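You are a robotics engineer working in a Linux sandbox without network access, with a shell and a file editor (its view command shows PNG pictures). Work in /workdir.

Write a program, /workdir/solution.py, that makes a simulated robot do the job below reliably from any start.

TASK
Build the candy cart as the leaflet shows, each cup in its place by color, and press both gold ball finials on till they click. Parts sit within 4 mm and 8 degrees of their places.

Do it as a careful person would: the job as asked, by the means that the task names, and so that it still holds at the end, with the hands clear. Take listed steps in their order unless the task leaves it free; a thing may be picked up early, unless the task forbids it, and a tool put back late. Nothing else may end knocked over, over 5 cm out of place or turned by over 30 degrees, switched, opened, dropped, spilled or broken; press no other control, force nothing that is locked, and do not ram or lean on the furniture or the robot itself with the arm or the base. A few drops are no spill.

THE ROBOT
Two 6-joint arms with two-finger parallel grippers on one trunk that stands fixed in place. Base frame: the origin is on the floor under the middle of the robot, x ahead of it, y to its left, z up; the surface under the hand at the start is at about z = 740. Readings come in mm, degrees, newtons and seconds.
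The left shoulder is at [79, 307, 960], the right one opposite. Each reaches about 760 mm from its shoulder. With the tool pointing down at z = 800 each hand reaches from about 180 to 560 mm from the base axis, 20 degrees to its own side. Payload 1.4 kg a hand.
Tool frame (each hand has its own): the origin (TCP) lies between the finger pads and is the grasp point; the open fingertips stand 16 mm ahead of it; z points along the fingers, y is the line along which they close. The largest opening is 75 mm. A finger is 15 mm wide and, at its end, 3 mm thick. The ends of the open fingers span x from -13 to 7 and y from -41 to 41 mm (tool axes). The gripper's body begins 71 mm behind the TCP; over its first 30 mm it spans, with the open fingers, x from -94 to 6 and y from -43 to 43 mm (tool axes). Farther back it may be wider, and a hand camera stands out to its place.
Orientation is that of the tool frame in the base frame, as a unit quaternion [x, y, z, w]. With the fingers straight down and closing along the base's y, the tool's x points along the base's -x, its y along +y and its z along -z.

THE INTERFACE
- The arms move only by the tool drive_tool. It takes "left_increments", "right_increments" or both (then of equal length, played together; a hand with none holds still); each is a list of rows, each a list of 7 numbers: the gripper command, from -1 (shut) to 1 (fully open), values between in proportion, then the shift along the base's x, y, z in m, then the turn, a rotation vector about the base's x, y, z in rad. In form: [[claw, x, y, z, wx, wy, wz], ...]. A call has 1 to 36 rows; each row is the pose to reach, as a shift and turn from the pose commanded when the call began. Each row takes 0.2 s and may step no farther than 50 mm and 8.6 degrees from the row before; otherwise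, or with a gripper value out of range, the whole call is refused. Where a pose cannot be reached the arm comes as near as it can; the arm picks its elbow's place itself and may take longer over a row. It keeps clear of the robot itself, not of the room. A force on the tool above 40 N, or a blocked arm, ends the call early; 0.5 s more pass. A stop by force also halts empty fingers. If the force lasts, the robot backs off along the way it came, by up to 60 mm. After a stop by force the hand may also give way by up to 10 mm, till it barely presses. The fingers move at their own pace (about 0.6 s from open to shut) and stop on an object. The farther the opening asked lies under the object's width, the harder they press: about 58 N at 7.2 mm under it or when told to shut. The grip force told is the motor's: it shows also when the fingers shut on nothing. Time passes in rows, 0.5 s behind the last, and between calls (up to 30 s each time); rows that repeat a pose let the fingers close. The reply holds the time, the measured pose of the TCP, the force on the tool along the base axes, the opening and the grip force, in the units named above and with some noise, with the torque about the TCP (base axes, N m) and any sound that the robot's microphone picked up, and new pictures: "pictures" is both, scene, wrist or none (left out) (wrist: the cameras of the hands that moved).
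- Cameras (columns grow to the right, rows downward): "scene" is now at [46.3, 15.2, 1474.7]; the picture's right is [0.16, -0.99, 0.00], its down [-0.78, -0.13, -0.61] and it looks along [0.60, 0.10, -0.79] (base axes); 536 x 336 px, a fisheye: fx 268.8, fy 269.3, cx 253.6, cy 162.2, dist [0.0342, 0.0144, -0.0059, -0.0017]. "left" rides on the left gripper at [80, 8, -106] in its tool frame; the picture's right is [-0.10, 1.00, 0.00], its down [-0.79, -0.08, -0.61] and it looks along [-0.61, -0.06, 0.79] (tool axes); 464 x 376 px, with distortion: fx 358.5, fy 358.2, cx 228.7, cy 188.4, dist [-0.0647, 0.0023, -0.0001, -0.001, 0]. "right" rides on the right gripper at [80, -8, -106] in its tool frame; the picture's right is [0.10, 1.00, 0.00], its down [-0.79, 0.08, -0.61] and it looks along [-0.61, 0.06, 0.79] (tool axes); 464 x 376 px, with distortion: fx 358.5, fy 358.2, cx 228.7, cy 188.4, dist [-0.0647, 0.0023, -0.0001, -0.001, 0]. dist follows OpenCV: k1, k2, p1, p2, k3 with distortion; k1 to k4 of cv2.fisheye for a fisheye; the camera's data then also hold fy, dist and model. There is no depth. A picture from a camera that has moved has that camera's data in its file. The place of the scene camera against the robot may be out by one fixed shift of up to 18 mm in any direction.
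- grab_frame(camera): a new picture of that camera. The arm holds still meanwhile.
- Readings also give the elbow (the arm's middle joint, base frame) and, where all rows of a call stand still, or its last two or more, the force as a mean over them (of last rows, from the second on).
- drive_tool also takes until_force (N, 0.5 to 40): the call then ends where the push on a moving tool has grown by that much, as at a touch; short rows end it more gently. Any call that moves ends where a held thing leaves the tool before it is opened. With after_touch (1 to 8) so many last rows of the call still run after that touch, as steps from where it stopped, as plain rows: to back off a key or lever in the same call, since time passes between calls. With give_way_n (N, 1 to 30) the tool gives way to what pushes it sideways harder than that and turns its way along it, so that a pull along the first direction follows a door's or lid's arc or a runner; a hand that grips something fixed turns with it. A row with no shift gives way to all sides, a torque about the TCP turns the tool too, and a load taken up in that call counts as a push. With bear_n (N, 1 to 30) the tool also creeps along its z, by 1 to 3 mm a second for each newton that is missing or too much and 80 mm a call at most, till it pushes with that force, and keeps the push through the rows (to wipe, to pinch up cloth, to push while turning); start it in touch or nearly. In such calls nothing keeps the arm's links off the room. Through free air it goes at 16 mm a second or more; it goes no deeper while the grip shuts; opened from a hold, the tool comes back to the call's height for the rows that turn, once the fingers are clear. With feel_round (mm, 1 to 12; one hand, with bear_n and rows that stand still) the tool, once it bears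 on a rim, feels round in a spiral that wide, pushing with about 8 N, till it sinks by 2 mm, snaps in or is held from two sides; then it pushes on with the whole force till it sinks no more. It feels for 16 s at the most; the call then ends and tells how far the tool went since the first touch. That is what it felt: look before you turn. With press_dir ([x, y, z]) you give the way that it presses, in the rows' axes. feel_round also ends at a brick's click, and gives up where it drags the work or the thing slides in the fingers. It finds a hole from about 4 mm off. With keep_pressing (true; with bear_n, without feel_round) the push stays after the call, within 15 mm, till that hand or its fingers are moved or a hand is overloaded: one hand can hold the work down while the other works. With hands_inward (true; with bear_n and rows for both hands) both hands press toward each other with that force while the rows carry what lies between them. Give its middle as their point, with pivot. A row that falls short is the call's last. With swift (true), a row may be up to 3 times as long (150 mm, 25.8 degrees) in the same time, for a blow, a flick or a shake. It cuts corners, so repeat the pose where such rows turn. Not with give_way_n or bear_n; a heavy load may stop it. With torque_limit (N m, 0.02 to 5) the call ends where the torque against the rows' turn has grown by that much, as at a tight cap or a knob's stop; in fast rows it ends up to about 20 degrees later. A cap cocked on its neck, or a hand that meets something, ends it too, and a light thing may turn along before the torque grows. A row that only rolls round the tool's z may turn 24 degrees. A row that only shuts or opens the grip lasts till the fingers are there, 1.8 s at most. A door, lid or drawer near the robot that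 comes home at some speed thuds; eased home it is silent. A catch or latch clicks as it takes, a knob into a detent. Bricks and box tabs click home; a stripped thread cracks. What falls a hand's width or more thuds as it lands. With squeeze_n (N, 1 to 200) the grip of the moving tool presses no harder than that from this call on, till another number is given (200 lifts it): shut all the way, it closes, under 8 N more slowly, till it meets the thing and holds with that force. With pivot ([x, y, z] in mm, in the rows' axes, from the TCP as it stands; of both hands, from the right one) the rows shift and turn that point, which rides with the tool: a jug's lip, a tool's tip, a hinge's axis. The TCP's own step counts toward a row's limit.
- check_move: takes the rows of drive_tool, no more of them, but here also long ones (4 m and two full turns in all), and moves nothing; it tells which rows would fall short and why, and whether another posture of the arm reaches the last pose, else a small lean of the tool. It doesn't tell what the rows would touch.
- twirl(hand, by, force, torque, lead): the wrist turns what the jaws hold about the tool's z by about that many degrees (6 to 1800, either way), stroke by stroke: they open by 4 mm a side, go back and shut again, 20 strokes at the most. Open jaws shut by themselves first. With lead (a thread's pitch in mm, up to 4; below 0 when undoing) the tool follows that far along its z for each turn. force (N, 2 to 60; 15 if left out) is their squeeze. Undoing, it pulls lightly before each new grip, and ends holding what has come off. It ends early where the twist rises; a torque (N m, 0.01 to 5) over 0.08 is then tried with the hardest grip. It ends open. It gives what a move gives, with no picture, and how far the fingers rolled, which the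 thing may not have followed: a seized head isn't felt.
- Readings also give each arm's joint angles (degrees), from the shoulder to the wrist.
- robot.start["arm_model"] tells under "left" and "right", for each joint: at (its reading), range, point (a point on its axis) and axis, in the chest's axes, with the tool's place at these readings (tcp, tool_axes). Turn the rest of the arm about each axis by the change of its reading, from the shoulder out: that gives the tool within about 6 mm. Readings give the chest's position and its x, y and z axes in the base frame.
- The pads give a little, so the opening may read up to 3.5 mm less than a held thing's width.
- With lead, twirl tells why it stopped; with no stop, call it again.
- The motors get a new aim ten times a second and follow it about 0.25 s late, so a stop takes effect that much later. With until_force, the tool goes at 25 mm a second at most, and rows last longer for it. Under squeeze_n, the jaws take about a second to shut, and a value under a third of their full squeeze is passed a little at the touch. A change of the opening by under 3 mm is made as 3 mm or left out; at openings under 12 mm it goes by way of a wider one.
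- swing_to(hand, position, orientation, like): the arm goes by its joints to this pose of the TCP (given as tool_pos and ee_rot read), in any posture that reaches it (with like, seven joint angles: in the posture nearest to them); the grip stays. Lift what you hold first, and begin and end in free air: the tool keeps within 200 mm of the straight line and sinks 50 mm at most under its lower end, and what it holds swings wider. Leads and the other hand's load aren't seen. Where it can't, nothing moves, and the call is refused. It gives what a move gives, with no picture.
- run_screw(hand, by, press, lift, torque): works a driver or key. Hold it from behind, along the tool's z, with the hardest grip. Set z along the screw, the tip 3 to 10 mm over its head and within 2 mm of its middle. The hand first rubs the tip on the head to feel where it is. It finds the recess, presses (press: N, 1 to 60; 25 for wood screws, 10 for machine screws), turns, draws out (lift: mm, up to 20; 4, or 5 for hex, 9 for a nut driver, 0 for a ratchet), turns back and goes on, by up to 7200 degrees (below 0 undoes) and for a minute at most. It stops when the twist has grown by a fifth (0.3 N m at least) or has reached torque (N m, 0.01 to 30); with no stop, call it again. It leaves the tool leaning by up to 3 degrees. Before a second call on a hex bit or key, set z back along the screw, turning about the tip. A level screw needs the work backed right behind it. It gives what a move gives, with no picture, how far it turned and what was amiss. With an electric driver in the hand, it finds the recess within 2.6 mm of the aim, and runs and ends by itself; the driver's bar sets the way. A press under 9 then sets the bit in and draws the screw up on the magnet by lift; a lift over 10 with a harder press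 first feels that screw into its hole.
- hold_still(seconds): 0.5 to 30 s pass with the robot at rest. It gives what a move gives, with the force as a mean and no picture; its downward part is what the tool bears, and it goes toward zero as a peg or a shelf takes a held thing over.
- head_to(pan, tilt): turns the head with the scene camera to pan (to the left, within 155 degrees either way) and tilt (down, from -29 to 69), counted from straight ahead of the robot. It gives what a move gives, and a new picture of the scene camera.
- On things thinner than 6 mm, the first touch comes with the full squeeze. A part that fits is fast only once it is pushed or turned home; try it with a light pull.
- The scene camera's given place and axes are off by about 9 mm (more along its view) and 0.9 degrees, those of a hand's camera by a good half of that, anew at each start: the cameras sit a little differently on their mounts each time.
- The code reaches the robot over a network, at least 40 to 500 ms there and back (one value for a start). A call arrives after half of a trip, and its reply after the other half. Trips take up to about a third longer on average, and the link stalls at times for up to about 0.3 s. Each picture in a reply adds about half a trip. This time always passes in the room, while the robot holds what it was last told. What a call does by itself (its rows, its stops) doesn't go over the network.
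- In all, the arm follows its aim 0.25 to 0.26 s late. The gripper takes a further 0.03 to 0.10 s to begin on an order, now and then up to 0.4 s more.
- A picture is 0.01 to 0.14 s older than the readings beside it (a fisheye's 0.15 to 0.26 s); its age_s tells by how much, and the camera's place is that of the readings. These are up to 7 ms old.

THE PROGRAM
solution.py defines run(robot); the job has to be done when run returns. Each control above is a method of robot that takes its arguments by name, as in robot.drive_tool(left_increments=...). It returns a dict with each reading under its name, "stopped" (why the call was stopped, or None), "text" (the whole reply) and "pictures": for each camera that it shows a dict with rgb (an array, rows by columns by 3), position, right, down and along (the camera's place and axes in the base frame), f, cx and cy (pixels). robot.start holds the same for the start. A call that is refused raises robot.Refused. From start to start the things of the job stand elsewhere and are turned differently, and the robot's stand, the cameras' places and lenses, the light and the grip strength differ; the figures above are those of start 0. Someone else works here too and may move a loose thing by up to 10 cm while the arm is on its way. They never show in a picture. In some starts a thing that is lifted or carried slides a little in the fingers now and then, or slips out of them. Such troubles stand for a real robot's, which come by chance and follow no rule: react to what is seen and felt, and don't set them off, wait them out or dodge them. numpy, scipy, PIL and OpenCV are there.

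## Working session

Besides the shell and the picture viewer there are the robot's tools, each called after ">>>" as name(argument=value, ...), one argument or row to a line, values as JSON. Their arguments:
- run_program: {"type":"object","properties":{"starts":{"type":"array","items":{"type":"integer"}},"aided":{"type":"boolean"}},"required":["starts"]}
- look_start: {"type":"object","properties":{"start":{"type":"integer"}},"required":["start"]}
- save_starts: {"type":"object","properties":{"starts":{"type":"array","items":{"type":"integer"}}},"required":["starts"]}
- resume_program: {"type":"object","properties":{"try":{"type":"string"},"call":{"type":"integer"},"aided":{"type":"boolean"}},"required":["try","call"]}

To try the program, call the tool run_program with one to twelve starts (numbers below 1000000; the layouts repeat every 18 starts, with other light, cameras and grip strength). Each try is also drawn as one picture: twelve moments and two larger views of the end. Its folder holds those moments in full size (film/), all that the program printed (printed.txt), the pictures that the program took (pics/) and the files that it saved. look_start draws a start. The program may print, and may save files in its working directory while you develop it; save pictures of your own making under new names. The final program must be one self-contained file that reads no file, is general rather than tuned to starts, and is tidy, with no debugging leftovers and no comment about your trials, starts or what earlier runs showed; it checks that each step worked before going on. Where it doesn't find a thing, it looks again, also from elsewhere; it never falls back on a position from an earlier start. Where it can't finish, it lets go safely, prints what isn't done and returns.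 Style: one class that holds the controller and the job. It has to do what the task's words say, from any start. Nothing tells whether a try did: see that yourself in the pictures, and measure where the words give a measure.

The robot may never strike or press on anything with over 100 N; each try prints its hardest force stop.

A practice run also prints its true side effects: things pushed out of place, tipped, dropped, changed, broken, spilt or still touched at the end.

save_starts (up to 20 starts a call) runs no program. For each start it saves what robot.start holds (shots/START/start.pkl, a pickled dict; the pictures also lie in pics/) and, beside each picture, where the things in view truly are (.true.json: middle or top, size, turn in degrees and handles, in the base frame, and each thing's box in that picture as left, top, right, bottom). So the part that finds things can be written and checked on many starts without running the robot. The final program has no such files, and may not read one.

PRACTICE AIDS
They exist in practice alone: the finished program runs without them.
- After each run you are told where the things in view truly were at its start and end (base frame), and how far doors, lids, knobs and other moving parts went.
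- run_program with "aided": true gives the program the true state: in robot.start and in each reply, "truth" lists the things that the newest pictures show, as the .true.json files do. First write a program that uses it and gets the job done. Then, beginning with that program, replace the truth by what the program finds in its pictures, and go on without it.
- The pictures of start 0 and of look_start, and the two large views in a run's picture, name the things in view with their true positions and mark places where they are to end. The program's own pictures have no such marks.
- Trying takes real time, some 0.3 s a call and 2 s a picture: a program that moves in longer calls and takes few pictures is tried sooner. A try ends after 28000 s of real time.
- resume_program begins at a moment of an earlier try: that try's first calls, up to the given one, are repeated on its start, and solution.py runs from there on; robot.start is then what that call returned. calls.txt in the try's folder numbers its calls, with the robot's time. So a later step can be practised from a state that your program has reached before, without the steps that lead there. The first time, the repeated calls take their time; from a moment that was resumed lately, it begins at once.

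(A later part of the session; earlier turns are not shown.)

```bash
cd /workdir; wc -l src/*.py tmp/x_dev.py; cat src/p1_math.py src/p4_kit.py
```

```text
  106 src/p1_math.py
   80 src/p2_mesh.py
  274 src/p3_vision.py
  235 src/p4_kit.py
  133 src/p5_arm.py
  124 src/q1_belief.py
   45 src/q2_move.py
  182 src/q3_look.py
  173 src/q4_plan.py
  131 src/q5_hand.py
   62 tmp/x_dev.py
 1545 total
import functools
import itertools
from types import SimpleNamespace

import cv2
import numpy as np
from scipy.ndimage import distance_transform_edt
from scipy.sparse import coo_matrix
from scipy.sparse.csgraph import connected_components, dijkstra
from scipy.spatial.transform import Rotation

# ---------------------------------------------------------------- rigid motions (mm, degrees)

X, Y, Z = np.eye(3)
norm, inv = np.linalg.norm, np.linalg.inv


def unit(v):
    v = np.asarray(v, float)
    return v / np.maximum(norm(v, axis=-1, keepdims=True), 1e-12)


def skew(v):
    return np.array([[0, -v[2], v[1]], [v[2], 0, -v[0]], [-v[1], v[0], 0.0]])


def pose(position=(0, 0, 0), rotation=None):
    frame = np.eye(4)
    frame[:3, 3] = position
    if rotation is not None:
        frame[:3, :3] = rotation
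    return frame


def shift(x=0.0, y=0.0, z=0.0):
    return pose((x, y, z))


def turn(axis, degrees=None):
    """A turn about an axis; without degrees, the axis is a rotation vector in radians."""
    size = np.sqrt(np.dot(axis, axis))
    angle = size if degrees is None else np.radians(degrees)
    k = skew(np.divide(axis, max(size, 1e-12)))
    return pose(rotation=np.eye(3) + np.sin(angle) * k + (1 - np.cos(angle)) * k @ k)


def turn_vector(frame):
    r = frame[:3, :3]
    v = np.array([r[2, 1] - r[1, 2], r[0, 2] - r[2, 0], r[1, 0] - r[0, 1]]) / 2
    sine, cosine = np.sqrt(v @ v), (np.trace(r) - 1) / 2
    if cosine < -0.99:
        return Rotation.from_matrix(r).as_rotvec()
    return v * (np.arctan2(sine, cosine) / sine if sine > 1e-9 else 1.0)


def moved(frame, step):
    """The frame after a step (shift, rotation vector) given in its own axes."""
    return frame @ pose(step[:3]) @ turn(step[3:])


def step_between(a, b):
    relative = inv(a) @ b
    return np.r_[relative[:3, 3], turn_vector(relative)]


def gap(a, b):
    """Distance and angle between two frames."""
    step = step_between(a, b)
    return norm(step[:3]), np.degrees(norm(step[3:]))


def carry(frame, points):
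    return np.asarray(points, float) @ frame[:3, :3].T + frame[:3, 3]


def carry_all(frames, points):
    return points @ frames[:, :3, :3].transpose(0, 2, 1) + frames[:, None, :3, 3]


def heading(frame):
    return np.degrees(np.arctan2(frame[1, 0], frame[0, 0]))


def wrap(degrees, period=360):
    return (degrees + period / 2) % period - period / 2


def aligning(a, b):
    """The smallest turn that takes direction a to direction b."""
    axis = np.cross(unit(a), unit(b))
    if norm(axis) < 1e-9:
        axis = np.cross(a, [0.3, 0.5, 0.8])
    return turn(axis, np.degrees(np.arccos(np.clip(unit(a) @ unit(b), -1, 1))))


def spread(mm, degrees):
    """The covariance of a step with these standard deviations."""
    return np.diag(np.r_[np.broadcast_to(mm, 3), np.radians(np.broadcast_to(degrees, 3))] ** 2)


def adjoint(frame):
    """Takes a step in the axes of `frame` to the same motion in the axes of its parent."""
    r = frame[:3, :3]
    return np.block([[r, skew(frame[:3, 3]) @ r], [np.zeros((3, 3)), r]])


# ---------------------------------------------------------------- the kit

TABLE = 740.0
WOOD, BURNT, DOWEL, GOLD = (205, 177, 126), (64, 53, 42), (210, 150, 95), (200, 163, 65)
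WHITE, PINK, MDF, TAB, DARK = (225, 218, 200), (205, 125, 140), (148, 130, 102), (100, 80, 62), (60, 60, 58)
ROSE, SNOW = (222, 140, 168), (222, 217, 210)
SAME = np.eye(4)
FACING_Y = turn(X, 90)
ACROSS = turn(Z, 90)
FACING_X = ACROSS @ FACING_Y
DOWN = turn(Y, 180)
HALF_TURNS = np.array([SAME, turn(Z, 180)])
YAWS = np.array([turn(Z, angle) for angle in range(0, 360, 15)])
SPINS = np.array([turn(Y, angle) @ flip for angle in range(0, 360, 15) for flip in HALF_TURNS])


def block(length, width, low, high, x=0.0, y=0.0, corner=0.0, frame=SAME):
    """A box with rounded upright edges that stands for part of a thing when clearances are checked."""
    return frame @ shift(x, y, (low + high) / 2), [length / 2 - corner, width / 2 - corner, (high - low) / 2, corner, 0]


def drum(radius, low, high, x=0.0, y=0.0, frame=SAME):
    return block(2 * radius, 2 * radius, low, high, x, y, radius, frame)


def pinches(point, width, tilts=range(-30, 56, 10), frame=SAME, cost=0.0, pad=8.0):
    """Grips that close along y with the pads on a point; a tilt above zero lowers the camera's side."""
    return [SimpleNamespace(frame=frame @ pose(point) @ turn(Y, -tilt) @ DOWN @ shift(z=-pad), width=width,
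                            cost=cost + abs(tilt - 10) / 100) for tilt in tilts]


def kind(faces, blocks, grips=(), turns=HALF_TURNS, rests=(SAME,), squeeze=200, rough=0.1, flat=1, tips=180):
    """A kind of thing: `turns` leave it unchanged, `rests` are the ways in which it may lie on the table,
    and its shape is known to within `rough`."""
    mesh = solid(faces)
    a, b = mesh.points[mesh.ends.T]
    along = np.vstack([a + part * (b - a) for part in np.linspace(0, 1, 9)])
    cell = max(4.0, np.ptp(along, axis=0).max() / 14)
    hull = along[np.unique(np.round(along / [cell, cell, cell / 2]), axis=0, return_index=True)[1]]
    middle = (along.min(0) + along.max(0)) / 2
    for grip in grips:
        x, y, z = carry(inv(grip.frame), along).T
        grip.depth = 15 - z[(x < 8) & (x > -25) & (np.abs(y) < grip.width / 2 + 8)].min()
    return SimpleNamespace(mesh=mesh, blocks=blocks, hull=hull, middle=middle, radius=norm(along - middle, axis=1).max(),
                           grips=grips, turns=turns, squeeze=squeeze, rough=rough, flat=flat, tips=tips,
                           shows=1 - np.abs(unit(turn_vector(turns[2]))) if len(turns) > 2 else 1,
                           rests=[shift(z=TABLE - carry(rest, along)[:, 2].min()) @ rest for rest in rests])


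def plate(outline, thickness, colour, rim=None, holes=(), frame=FACING_Y):
    return placed(frame, prism(outline, -thickness / 2, thickness / 2, colour, rim, holes))


def tab(width, depth, thickness, x=0.0):
    return plate(mirrored([(width / 2 - 1.3, -depth), (width / 2, 1.3 - depth), (width / 2, -0.05)]) + [x, 0], thickness, TAB)


def make_deck():
    recesses = [ring(18.6, x) for x in (-54, 0, 54)]
    slots = [oblong(20.2, 6, x, y) for x in (-48, 48) for y in (-39, 39)] + [oblong(6, 28.3, x) for x in (-95, 95)]
    faces = prism(oblong(214.3, 96.3, corner=4.8), -11.8, 0, WOOD, BURNT, recesses + slots)
    faces += [([at_height(recess, -5.7)], WOOD) for recess in recesses]
    faces += prism(oblong(13.6, 96, 30), -29.4, -11.9, WOOD)
    axle = shift(30, 0, -19.3) @ FACING_Y
    faces += placed(axle, lathe([(0, -82.2), (4.9, -82.2), (5.9, -81.2), (5.9, -48), (5.9, 48), (5.9, 81.2), (4.9, 82.2), (0, 82.2)], DOWEL))
    blocks = [block(214, 96, -12, -9), drum(6, -82, 82, frame=axle), block(14, 96, -30, -12, 30)]
    leg = [(-44, -66), (-32, -66), (-24, -32), (24, -32), (32, -66), (44, -66), (40, -11.8), (-40, -11.8)]
    hook = [(-153, 0), (-130, -8), (-107.2, -12), (-107.2, 0), (-128, 4.1), (-130, 22.2), (-133, 22.2), (-135.5, 17.2),
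            (-135.5, 7.1), (-146.5, 7.1), (-146.5, 17.2), (-149, 22.2), (-152.2, 22.2)]
    for side in (-1, 1):
        faces += plate(leg, 6, WOOD, BURNT, frame=shift(87 * side) @ FACING_X)
        faces += plate(hook, 6, WOOD, BURNT, frame=shift(y=33 * side) @ FACING_Y)
        faces.append(([at_height(ring(2.45, 30, 73 * side, 16), -13.3)], (40, 25, 15)))
        blocks += [block(6, 88, -66, -12, 87 * side), block(25, 6, -8, 22, -140.5, 33 * side), block(22, 6, -12, 3, -118, 33 * side),
                   block(214, 29, -9, 0, 0, 33.5 * side), block(34, 38, -9, 0, 90 * side)]
    grips = [grip for x in (-27, 27) for yaw in (-90, 90) for grip in pinches((0, 0, 3.2), 17, range(0, 51, 10), shift(x) @ turn(Z, yaw))]
    return kind(faces, blocks, grips, SAME[None], tips=12)


def make_wheel():
    windows = [np.vstack([ring(36.9, count=6, start=a + 3.5, end=a + 41.5), ring(13.1, count=2, start=a + 35, end=a + 10)])
               for a in range(0, 360, 45)]
    hub = lathe([(6.2, -7.6), (6.6, -8), (11, -8), (11, 8), (6.6, 8), (6.2, 7.6), (6.2, -7.6)], WHITE)
    faces = plate(ring(45, count=64), 5.9, PINK, BURNT, windows + [ring(9)]) + placed(FACING_Y, hub)
    return kind(faces, [drum(45, -3, 3, frame=FACING_Y), drum(11, -8, 8, frame=FACING_Y)],
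                pinches((0, 0, 37), 6, (-25, 0, 25)), SPINS, [FACING_Y])


def make_pin():
    faces = lathe([(0, 0), (2.25, 0), (2.25, 10.8), (2.8, 10.85), (6.35, 14.1), (6.35, 25.2), (5.5, 27.5), (4, 29), (0, 29)], GOLD, 20)
    grips = pinches((1, 0, 20.5), 12.7) + pinches((1, 0, 24), 12.7, (-15, -10, -5, 0, 5), cost=0.5)
    grips += pinches((0, 0, 19.5), 12.7, (-55, -48, 55, 65), cost=1, pad=12)
    return kind(faces, [drum(2.3, 0, 12), drum(6.4, 13, 29)], grips, YAWS, [SAME, FACING_Y, DOWN])


def make_handle():
    knob = lathe([(4.8, 37.5), (5.8, 37.5), (9, 40.5), (9, 48.5), (6, 51.5), (0, 51.5)], GOLD, 20)
    faces = placed(FACING_Y, knob + placed(DOWN, knob) + lathe([(4.75, -37.5), (4.75, 37.5)], DOWEL, 20))
    blocks = [drum(r, low, high, frame=FACING_Y) for r, low, high in ((4.8, -38, 38), (9, 38, 51.5), (9, -51.5, -38))]
    return kind(faces, blocks, pinches((0, 0, 1), 9.6, frame=ACROSS), SPINS)


def make_cup(colour, candy):
    faces = lathe([(0, 0), (16.6, 0), (22, 34), (20.8, 34), (20, 29)], colour, 32) + lathe([(19.98, 29), (0, 29)], candy, 32)
    return kind(faces, [drum(19, 0, 17), drum(22, 17, 35)], pinches((0, 0, 27), 44), YAWS, squeeze=9, rough=0.5, flat=0, tips=15)


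def make_rail():
    scallops = [ring(7, 14 * k, 17.3, 9, 0, 180)[:9 if k == -5 else 8] for k in range(5, -6, -1)]
    holes = [ring(2.2, 14 * k, 15.1, 12) for k in range(-5, 6)]
    faces = plate(np.vstack([[(-77, 0), (77, 0)], *scallops]), 5.9, WHITE, BURNT, holes)
    faces += tab(20, 10.8, 5.6, -48) + tab(20, 10.8, 5.6, 48)
    grips = [grip for x in (-21, -7, 7, 21) for grip in pinches((x, 0, 13), 6, cost=abs(x) / 50)]
    return kind(faces, [block(154, 6, 0, 24), block(116, 6, -11, 0)], grips, rests=[FACING_Y])


def make_upright():
    widths = (22, 22, 21.6, 19.4, 16.4, 13.9, 13, 14, 16.5, 19.5, 21.6, 22, 22)
    star = np.where(np.arange(10)[:, None] % 2, 3.9, 8) * ring(1, count=10, start=90, end=414) + [0, 92]
    faces = plate(mirrored(np.c_[widths, np.linspace(0, 112.1, 13)]), 6, WHITE, BURNT, [star]) + tab(28, 10.6, 5.7)
    faces += lathe([(2.85, 112.15), (2.85, 127.7), (2.1, 128.5), (0, 128.5)], DOWEL, 16)
    blocks = [block(44, 6, -11, 35), block(32, 6, 35, 77), block(44, 6, 77, 112), drum(3, 112, 129)]
    grips = pinches((0, 0, 74), 6) + pinches((0, 0, 100), 6, cost=0.2) + pinches((0, 0, 104), 44, frame=ACROSS, cost=0.2)
    return kind(faces, blocks, grips, rests=[FACING_Y])


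def make_canopy():
    faces = prism(oblong(234, 100), 0, 5.7, SNOW, BURNT, [ring(3.4, x, 0, 16) for x in (-95, 95)])[1:]
    for k in range(-6, 7):
        colour, holes = SNOW if k % 2 else ROSE, [ring(3.4, 19 * k, 0, 16)[::-1]] * (abs(k) == 5)
        faces.append(([at_height(outline, 5.7) for outline in [oblong(18, 100, 18 * k)] + holes], colour))
        flap = np.vstack([ring(8.98, 18 * k, -8.3, 7, 180, 360), [(18 * k + 8.98, -0.03), (18 * k - 8.98, -0.03)]])
        for y in (-49, 49):
            faces += plate(flap, 2, colour, frame=shift(y=y) @ FACING_Y)
    faces += prism(oblong(64, 22, corner=3), 5.75, 21.8, SNOW, None, [oblong(22.5, 4.6)])
    faces.append(([at_height(oblong(22.55, 4.65), 20.8)], (90, 90, 85)))
    blocks = [block(234, 100, 0, 6), block(64, 22, 6, 22), block(234, 2, -17, 0, 0, -49), block(234, 2, -17, 0, 0, 49)]
    grips = [grip for x in (-16, -8, 0, 8) for grip in pinches((x, 0, 16.5), 22, range(-20, 51, 10), cost=abs(x) / 10)]
    grips += pinches((0, 0, 16), 64, range(-20, 51, 10), ACROSS, 0.5)
    return kind(faces, blocks, grips)


def make_ball():
    arc = ring(11.5, 0, 10.3, 11, -63.6, 76)
    faces = lathe([(3.2, 8), (3.2, 0), (arc[0, 0], 0), *map(tuple, arc[1:]), (0, 21.8)], GOLD)
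    return kind(faces, [drum(11.5, 5, 16), drum(9, 0, 22)], pinches((0, 0, 11), 23), YAWS, flat=0)


def make_board():
    outline = mirrored([(15.8, 0), (16.5, 1.7), (21.2, 2.3), (25.2, 5.5), (27.4, 9.1), (27.9, 12.5), (26.9, 17.2), (25.4, 23),
                        (26.6, 26.9), (30, 29.8), (26.7, 32.5), (25.5, 36.5), (26.6, 41.5), (27.9, 46.9), (27.2, 51.6),
                        (24.5, 55), (20.9, 57.3), (16.5, 57.7), (11.8, 56.4), (7.7, 55.3), (3.8, 55.8), (0, 59.7)])
    return kind(plate(outline, 4, DARK, TAB) + tab(22, 9.5, 3.8), [block(58, 4, 0, 59), block(22, 4, -10, 0)],
                pinches((0, 0, 30), 4, range(-40, 61, 10)), rests=[FACING_Y])


def make_cradle():
    faces = prism(oblong(28, 66), 0, 1, MDF)
    for y in (-29, 29):
        faces += plate(mirrored([(11, 1.05), (11, 20), (5.8, 20), (5.8, 16.3)]), 7.4, MDF, frame=shift(y=y) @ FACING_Y)
    return kind(faces, [block(28, 68, 0, 2), block(22, 8, 0, 20, 0, -29), block(22, 8, 0, 20, 0, 29)], rough=1.5)


def make_stand():
    holes = [ring(2.7, -60.5, 0, 12), ring(2.7, -105, 0, 12), oblong(22.5, 4.6)]
    return kind(prism(oblong(172, 44.5, -42.6, 0, 3), -18, 0, MDF, BURNT, holes), [block(172, 45, -18, 0, -42.6)], turns=SAME[None], rough=0.5)


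def make_rack():
    return kind(prism(oblong(249, 210, 104.5, 0, 3), -18, 0, MDF, BURNT), [block(249, 210, -18, 0, 104.5)], turns=SAME[None], rough=0.5)


def make_leaflet():
    sheet = turn(Y, 30) @ shift(z=153.5) @ FACING_X
    return kind(plate(oblong(429, 307), 1, (280, 275, 260), frame=sheet), [block(435, 312, -3, 60, frame=sheet), block(100, 435, 0, 190, 150)],
                turns=SAME[None], rough=6)


def make_beam():
    """The beam on which the arms are mounted."""
    faces = [face for y in range(-385, 386, 110) for face in prism(oblong(110, 109.9, 108, y), 795, 861, DARK)]
    return kind(faces, [block(300, 880, 790, 862, 14)])


KINDS = {"deck": make_deck(), "wheel": make_wheel(), "pin": make_pin(), "handle": make_handle(),
         "teal": make_cup((50, 125, 117), (180, 182, 174)), "orange": make_cup((190, 113, 44), (165, 140, 55)),
         "purple": make_cup((105, 72, 135), (165, 115, 133)), "rail": make_rail(), "upright": make_upright(),
         "canopy": make_canopy(), "ball": make_ball(), "board": make_board(), "cradle": make_cradle(),
         "stand": make_stand(), "rack": make_rack(), "leaflet": make_leaflet(), "beam": make_beam()}


def seat(frame, depth, way=Z, base="deck"):
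    """Where a part belongs on its base; it goes in against `way`, for `depth` mm."""
    return SimpleNamespace(frame=frame, depth=depth, way=way, base=base, out=way * (depth + 10))


LEAFLET = {"wheel": [seat(shift(30, 57 * side, -19.3), 33, side * Y) for side in (-1, 1)],
           "pin": [seat(shift(30, 73 * side, -24.4), 11) for side in (-1, 1)],
           "handle": [seat(shift(-141, 0, 11.9), 15)],
           **{cup: [seat(shift(x, 0, -5.7), 6)] for cup, x in (("teal", -54), ("orange", 0), ("purple", 54))},
           "rail": [seat(shift(y=39 * side), 11) for side in (-1, 1)],
           "upright": [seat(shift(95 * side) @ ACROSS, 11) for side in (-1, 1)],
           "canopy": [seat(shift(z=112.1), 17)],
           "ball": [seat(shift(95 * side, 0, 117.8), 11) for side in (-1, 1)],
           "board": [seat(shift(z=21.8), 10, base="canopy")]}
NAMES = {part: [part] if len(seats) == 1 else [part + " 1", part + " 2"] for part, seats in LEAFLET.items()}
PACKED = {**{f"wheel {k + 1}": ("rack", shift(0, y, 33) @ ACROSS) for k, y in enumerate((-52, 52))},
          **{f"rail {k + 1}": ("rack", shift(x) @ ACROSS) for k, x in enumerate((60, 120))},
          **{f"upright {k + 1}": ("rack", shift(185, y) @ ACROSS) for k, y in enumerate((-45, 45))},
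          "board": ("stand", SAME), "handle": ("cradle", shift(z=21))}


def finger_sections(opening):
    """Cross-sections of one finger in the tool's axes, from its root to its tip."""
    sizes = ((-59.5, -66, 8.2, 4, 24.4), (-47.6, -58.9, 5.8, 3, 22.6), (-21.4, -38.2, 6.2, 1.5, 11.3),
             (-8.7, -26.3, 5.2, 0.6, 7.4), (14.1, -6.8, 6.3, 0.1, 2.8), (15.3, -5.1, 1.3, 0.15, 1.2))
    return np.array([[(back, inner, z), (front, inner, z), (front, outer, z), (back, 0.6 * outer + 0.4 * inner, z)]
                     for z, back, front, inner, outer in sizes]) + [0, opening / 2, 0]


def make_finger(side):
    sections, faces = (finger_sections(0) * [1, side, 1])[:, ::side], []
    for a, b in zip(sections, sections[1:]):
        for k in range(4):
            faces += [([np.array([a[k - 1], a[k], b[k]])], DARK), ([np.array([a[k - 1], b[k], b[k - 1]])], DARK)]
    mesh = solid(faces + [([sections[0][::-1]], DARK), ([sections[-1]], DARK)])
    mesh.smooth[:], mesh.patches[:] = True, 0
    return mesh


FINGERS = {side: make_finger(side) for side in (-1, 1)}
GRIPPER = SimpleNamespace(middle=np.array([0, 0, -15.0]), radius=50, rough=0.5)


SLIDER = (8, 0, -53)
```

```bash
cd /workdir; cat src/q1_belief.py src/q2_move.py src/q5_hand.py
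```

```text
# ---------------------------------------------------------------- the job

LINK_DOUBT = [spread(15, (0.3, 0.3, 0.7))] + [spread(0.3, (0.1, 0.1, offset)) for offset in (0.6, 0.8, 2, 2, 2.6)]
DROOP = (0, 0, -1.3, 1.5, 0, 0)
JOLT = spread(0.8, 0.15)
FLOOR = block(3000, 3000, TABLE - 100, TABLE - 1.5)
DETOUR = 20.0
LIFT, WIDE, LOOSE = 24.0, 14.0, 7.0
LARGE = ["leaflet", "rack", "deck", "canopy"]
SMALL = ["stand", "cradle", "teal", "orange", "purple", *NAMES["ball"], *NAMES["pin"]]
PARK = (-60, 230, 990, 0)
SURVEY = {"left": [(-5, 260, 935, -15, 0, 0), (10, 365, 965, 0, -8, 20), (42, 380, 960, 0, 10, -15),
                   (66, 290, 935, -12, 0, 10), (33, 230, 935, -18, -8, -10)],
          "right": [(-25, 225, 935, -18, 0, 10), (-15, 370, 965, 0, -8, 20), (18, 400, 950, 2, 0, -20),
                    (48, 380, 960, 0, 10, 10), (62, 260, 935, -15, 0, 10), (22, 200, 935, -20, 0, -20)]}
AWAY = shift(z=5000)
LAG = np.array([0.22, 0.8, 0.6, 0.45, 0.38, 0.42])


class CartBuilder:
    """Builds the cart.

    Links, cameras and things are nodes of one tree, whose frames a Kalman filter keeps up to date
    from the pictures. So each look both finds things and calibrates the arm that took it.
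    """

    def __init__(self, robot):
        self.robot, self.nodes, self.cov = robot, {}, np.zeros((0, 0))
        self.arms = {hand: make_arm(robot.start, hand) for hand in HANDS}
        for hand, arm in self.arms.items():
            for k, doubt in enumerate(LINK_DOUBT):
                self.add((hand, k), (hand, k - 1) if k else None, arm.mounts[k] @ turn(Z, DROOP[k]), doubt)
            self.add(hand, (hand, 5), arm.mounts[6], JOLT)
            arm.camera = inv(read_tool(robot.start, hand)) @ make_view(robot.start["pictures"][hand]).frame
            self.add((hand, "camera"), hand, arm.camera, spread((3, 3, 6.5), 0.5))
            arm.posture, arm.aim, arm.opening, arm.lag = arm.start, arm.start, 75.0, np.array([-LAG, LAG])
            truest = shift(arm.foot[0] + 380, arm.foot[1], 915) @ DOWN
            self.track(hand, truest)
            self.correct(hand, None, shift(2, 0, -1) @ truest, spread(1.5, 90))
        self.add("beam", None, SAME, spread(0, 0), KINDS["beam"])
        self.note(robot.start)

    # ------------------------------------------------------------ where things are

    def add(self, name, parent, frame, doubt, kind=None):
        """Enters a node, or starts it afresh."""
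        slot = self.nodes[name].slot if name in self.nodes else slice(len(self.cov), len(self.cov) + 6)
        self.cov = np.pad(self.cov, (0, max(slot.stop - len(self.cov), 0)))
        self.cov[slot], self.cov[:, slot] = 0, 0
        self.cov[slot, slot] = doubt
        self.nodes[name] = SimpleNamespace(parent=parent, frame=frame, spin=SAME, slot=slot, kind=kind)

    def things(self):
        return [name for name, node in self.nodes.items() if node.kind]

    def lineage(self, name):
        """The nodes from the room down to this one, each with its frame in the base."""
        if name is None:
            return []
        node = self.nodes[name]
        line = self.lineage(node.parent)
        return line + [(node, (line[-1][1] @ line[-1][0].spin if line else SAME) @ node.frame)]

    def where(self, name, reference=None):
        frame = SAME if name is None else self.lineage(name)[-1][1]
        return frame if reference is None else inv(self.where(reference)) @ frame

    def sensitivity(self, name, reference):
        """How steps of all nodes move one node against another."""
        rows, back = np.zeros((6, len(self.cov))), inv(self.where(name))
        for sign, end in ((1, name), (-1, reference)):
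            for node, frame in self.lineage(end):
                rows[:, node.slot] += sign * adjoint(back @ frame)
        return rows

    def doubt(self, name, reference):
        rows = self.sensitivity(name, reference)
        return rows @ self.cov @ rows.T

    def loosen(self, name, doubt):
        self.cov[self.nodes[name].slot, self.nodes[name].slot] += doubt

    def correct(self, name, reference, frame, noise, left=0.0):
        """Takes in a node's measured frame against another; `left` is the doubt that the measurement left over."""
        before = self.doubt(name, reference) + noise
        gain = self.cov @ self.sensitivity(name, reference).T @ inv(before)
        steps = gain @ step_between(self.where(name, reference), frame)
        self.cov -= gain @ (before - left) @ gain.T
        self.cov = (self.cov + self.cov.T) / 2
        for node in self.nodes.values():
            node.frame = moved(node.frame, steps[node.slot])

    def hand_to(self, name, parent):
        """From now on the thing goes with this parent."""
        node, change = self.nodes[name], np.eye(len(self.cov))
        change[node.slot] = self.sensitivity(name, parent)
        node.frame, node.parent = self.where(name, parent), parent
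        self.cov = change @ self.cov @ change.T

    def track(self, hand, tool):
        """Takes in a reading of the tool's frame. What the calibration misses changes as the arm moves."""
        arm, node = self.arms[hand], self.nodes[hand]
        posture = solve(arm, arm.mounts, tool)[0][0]
        kept = np.exp(-norm(posture - arm.posture) / 60)
        node.frame = moved(arm.mounts[6], kept * step_between(arm.mounts[6], node.frame))
        self.cov[node.slot] *= kept
        self.cov[:, node.slot] *= kept
        self.loosen(hand, (1 - kept ** 2) * JOLT)
        arm.posture = posture
        for k, angle in enumerate(posture):
            self.nodes[hand, k].spin = turn(Z, angle)

    def note(self, reply):
        for hand, arm in self.arms.items():
            self.track(hand, read_tool(reply, hand))
            arm.width = reply[hand + "_width"]
        return reply

    def mounts(self, hand):
        return [self.nodes[hand, k].frame for k in range(6)] + [self.nodes[hand].frame]

    def postures(self, hand, tools):
        return solve(self.arms[hand], self.mounts(hand), tools)

    # ------------------------------------------------------------ moving an arm

    def divide(self, hand, postures, mm, degrees):
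        """The postures after the first, with more between them so that no step is longer than given."""
        tools, fine = chain(self.arms[hand].mounts, postures)[:, 6], []
        for k, (a, b) in enumerate(zip(postures, postures[1:])):
            far, turned = gap(tools[k], tools[k + 1])
            count = int(np.ceil(max(far / mm, turned / degrees, np.abs(b - a).max() / degrees, 0.1)))
            fine += list(np.linspace(a, b, count + 1)[1:])
        return fine

    def send(self, hand, aims, **options):
        """Commands joint angles row by row. Returns the last reply, and whether the arm was held up."""
        arm = self.arms[hand]
        aims = self.divide(hand, [arm.aim] + self.divide(hand, [arm.aim] + list(aims), 46, 8), 49, 8.5)
        for first in range(0, len(aims), 36):
            start, *tools = chain(arm.mounts, [arm.aim] + aims[first:first + 36])[:, 6]
            rows = [[arm.opening / 37.5 - 1, *(tool - start)[:3, 3] / 1000, *turn_vector(tool @ inv(start))] for tool in tools]
            reply = self.note(self.robot.drive_tool(**{hand + "_increments": rows}, pictures="none", **options))
            reply["halted"] = reply["stopped"] or any("out of reach" in key for key in reply)
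            arm.aim = arm.posture if reply["halted"] else aims[first:first + 36][-1]
            if reply["halted"]:
                break
        return reply

    def follow(self, hand, postures, pace=40.0, free=True, **options):
        """Runs through postures, each joint commanded ahead by as much as its friction makes it lag."""
        arm = self.arms[hand]
        aim, last, run, aims = arm.aim, arm.posture, np.zeros(6), []
        for posture in self.divide(hand, [arm.posture] + list(postures), pace, min(7, pace / 4)):
            step = np.where(np.abs(posture - last) > 0.05, posture - last, 0)
            aim = np.where(step != 0, posture + np.where(step > 0, arm.lag[1], arm.lag[0]), aim)
            last, run = last + step, np.where(step * run < 0, step, run + step)
            aims.append(aim)
        reply = self.send(hand, aims + aims[-1:], **options)
        if free and not reply["halted"]:
            sure = np.array([run < -0.5, run > 0.5]) * (0.5 if pace < 10 else 0.15)
            arm.lag = arm.lag + sure * (np.clip(aim - arm.posture, -4, 4) - arm.lag)
        return reply

    def set_fingers(self, hand, opening, squeeze=200):
        arm = self.arms[hand]
        arm.opening = float(np.clip(opening, 0, 75))
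        return self.send(hand, [arm.aim] * (4 if opening else 8), squeeze_n=squeeze)

    # ------------------------------------------------------------ taking and leaving

    def expect(self, condition, trouble):
        if not condition:
            raise RuntimeError(trouble)

    def glide(self, hand, tools, pace, **options):
        """Takes the tool through frames in straight lines."""
        frames, last = [], self.where(hand)
        for tool in np.reshape(tools, (-1, 4, 4)):
            step = step_between(last, tool)
            frames += [moved(last, part * step) for part in np.linspace(0, 1, int(norm(step[:3]) / 12) + 2)[1:]]
            last = tool
        postures, room = self.postures(hand, frames)
        self.expect(room.min() > -3, f"the {hand} arm can't reach")
        return self.follow(hand, np.clip(postures, *(self.arms[hand].limits + [0.3, -0.3]).T), pace, **options)

    def creep(self, hand, tool, back, point=(0, 0, 0), within=0.4):
        """Comes to a tool frame from `back`, and again with the miss taken off, till a point on the tool is met."""
        trim = np.zeros(3)
        for _ in range(6):
            self.glide(hand, pose(trim + back) @ tool, 8)
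            self.glide(hand, pose(trim) @ tool, 3)
            miss = carry(tool, point) - carry(self.where(hand), point)
            miss -= unit(back) * (unit(back) @ miss)
            if norm(miss) < within:
                break
            trim += 0.7 * miss
        return trim

    def take(self, way):
        """Grips a thing and lifts it free."""
        hand, name, grip, shape = way.hand, way.name, way.grip, self.nodes[way.name].kind
        self.set_fingers(hand, grip.width + WIDE)
        self.go(hand, self.where(name) @ way.hold @ shift(z=-grip.depth - HOVER))
        self.loosen(name, self.flat_doubt(self.where(name), 0.5, 0.3))
        self.expect(self.look(hand, name)[0], f"the {name} isn't where it was")
        tool = self.where(name) @ way.hold
        trim = self.creep(hand, tool @ shift(z=-grip.depth - 2), -8 * tool[:3, 2], within=1.0)
        self.look(hand, name)
        self.glide(hand, pose(trim) @ self.where(name) @ way.hold, 4, free=False)
        self.set_fingers(hand, 0, shape.squeeze)
        self.expect(abs(self.arms[hand].width + 1 - grip.width) < 3, f"the fingers missed the {name}")
        self.hand_to(name, hand)
        self.loosen(name, spread(0.7, 1))
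        self.centre(way)
        self.glide(hand, pose(LIFT * Z) @ self.where(hand), 5, free=False)
        self.expect(self.look(hand, name)[0] is not False, f"the {name} isn't in the hand")

    def centre(self, way):
        """Takes in that the fingers hold a thing between them, and flat if it has flat faces."""
        step = step_between(SAME, self.where(way.name, way.hand) @ way.hold)
        flat = self.nodes[way.name].kind.flat
        frame = moved(SAME, step * [1, 0, 1, 1 - flat, 1, 1 - flat]) @ inv(way.hold)
        noise = spread((50, 0.15, 50), (0.3, 30, 0.3) if flat else 30)
        self.correct(way.name, way.hand, frame, adjoint(way.hold) @ noise @ adjoint(way.hold).T)

    def aim(self, way, place, out=0.0):
        """The tool frame that holds a thing so far out of its seat."""
        return self.where(place.base) @ pose(out * place.way) @ place.frame @ way.turned @ self.where(way.hand, way.name)

    def offset(self, name, place):
        """How far a thing is out of its seat along its way in and across it, and by how many degrees it is turned."""
        frames = self.where(name, place.base) @ self.nodes[name].kind.turns
        frame = frames[np.einsum("kij,ij->k", frames[:, :3, :3], place.frame[:3, :3]).argmax()]
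        miss, twist = frame[:3, 3] - place.frame[:3, 3], np.degrees(turn_vector(inv(place.frame) @ frame))
        return miss @ place.way, norm(np.cross(miss, place.way)), norm(twist * self.nodes[name].kind.shows)

    def insert(self, way, place):
        """Brings the thing in the hand into its seat."""
        hand, name = way.hand, way.name
        self.go(hand, self.aim(way, place, place.depth + 10))
        self.look(hand, place.base, name)
        for attempt in range(4):
            out = self.where(place.base)[:3, :3] @ place.way
            for _ in range(3):
                trim = self.creep(hand, self.aim(way, place, place.depth + 2.5), 8 * out, self.where(name, hand)[:3, 3])
                self.look(hand, place.base, name)
                if self.offset(name, place)[1] < 0.6:
                    break
            self.glide(hand, pose(trim) @ self.aim(way, place, -1.5), 2.5, free=False)
            self.loosen("deck", self.flat_doubt(self.where("deck"), 2, 1))
            self.loosen(name, spread(0.7, 1))
            self.centre(way)
            self.look(hand, place.base, name)
            if self.offset(name, place)[0] < 1.5:
                return
            self.glide(hand, self.aim(way, place, place.depth + 4), 4, free=False)
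            self.loosen("deck", self.flat_doubt(self.where("deck"), 2, 1))
            self.look(hand, place.base, name)
        self.expect(False, f"the {name} won't go in")

    def leave(self, way, base):
        """Lets go of a thing, and draws the hand back."""
        hand, name = way.hand, way.name
        self.follow(hand, [self.arms[hand].posture], free=False)
        self.hand_to(name, base)
        self.set_fingers(hand, way.grip.width + LOOSE)
        self.glide(hand, self.where(hand) @ shift(z=-way.grip.depth - HOVER), 5, free=False)

    def fit_part(self, name, place):
        base = self.where(place.base)
        way = self.best_way(name, base @ place.frame, base[:3, :3] @ place.out, self.layout())
        self.expect(np.isfinite(way.cost), f"no arm can fit the {name}")
        self.make_room(way.hand)
        self.take(way)
        self.insert(way, place)
        self.leave(way, place.base)
        self.loosen("deck", self.flat_doubt(self.where("deck"), 1, 0.5))
        self.loosen(name, spread(1, 1.5))
        self.look(way.hand, place.base, name)

    def make_room(self, hand):
        other = HANDS[hand == "left"]
        if gap(self.where(other), self.stance(other, *PARK))[0] > 30:
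            self.park(other)

    def set_down(self, name, frame):
        """Moves a thing to another place on the table."""
        way = self.best_way(name, frame, LIFT * Z, self.layout())
        self.expect(np.isfinite(way.cost), f"no arm can move the {name}")
        self.make_room(way.hand)
        self.take(way)
        place = seat(frame, 0, base=None)
        self.go(way.hand, self.aim(way, place, LIFT))
        self.look(way.hand, name)
        self.glide(way.hand, self.aim(way, place, -1.5), 3, free=False)
        self.leave(way, None)
        self.lay(name, frame @ way.turned, 3, 2)
        self.expect(self.look(way.hand, name)[0], f"the {name} doesn't stand where it was put")
```

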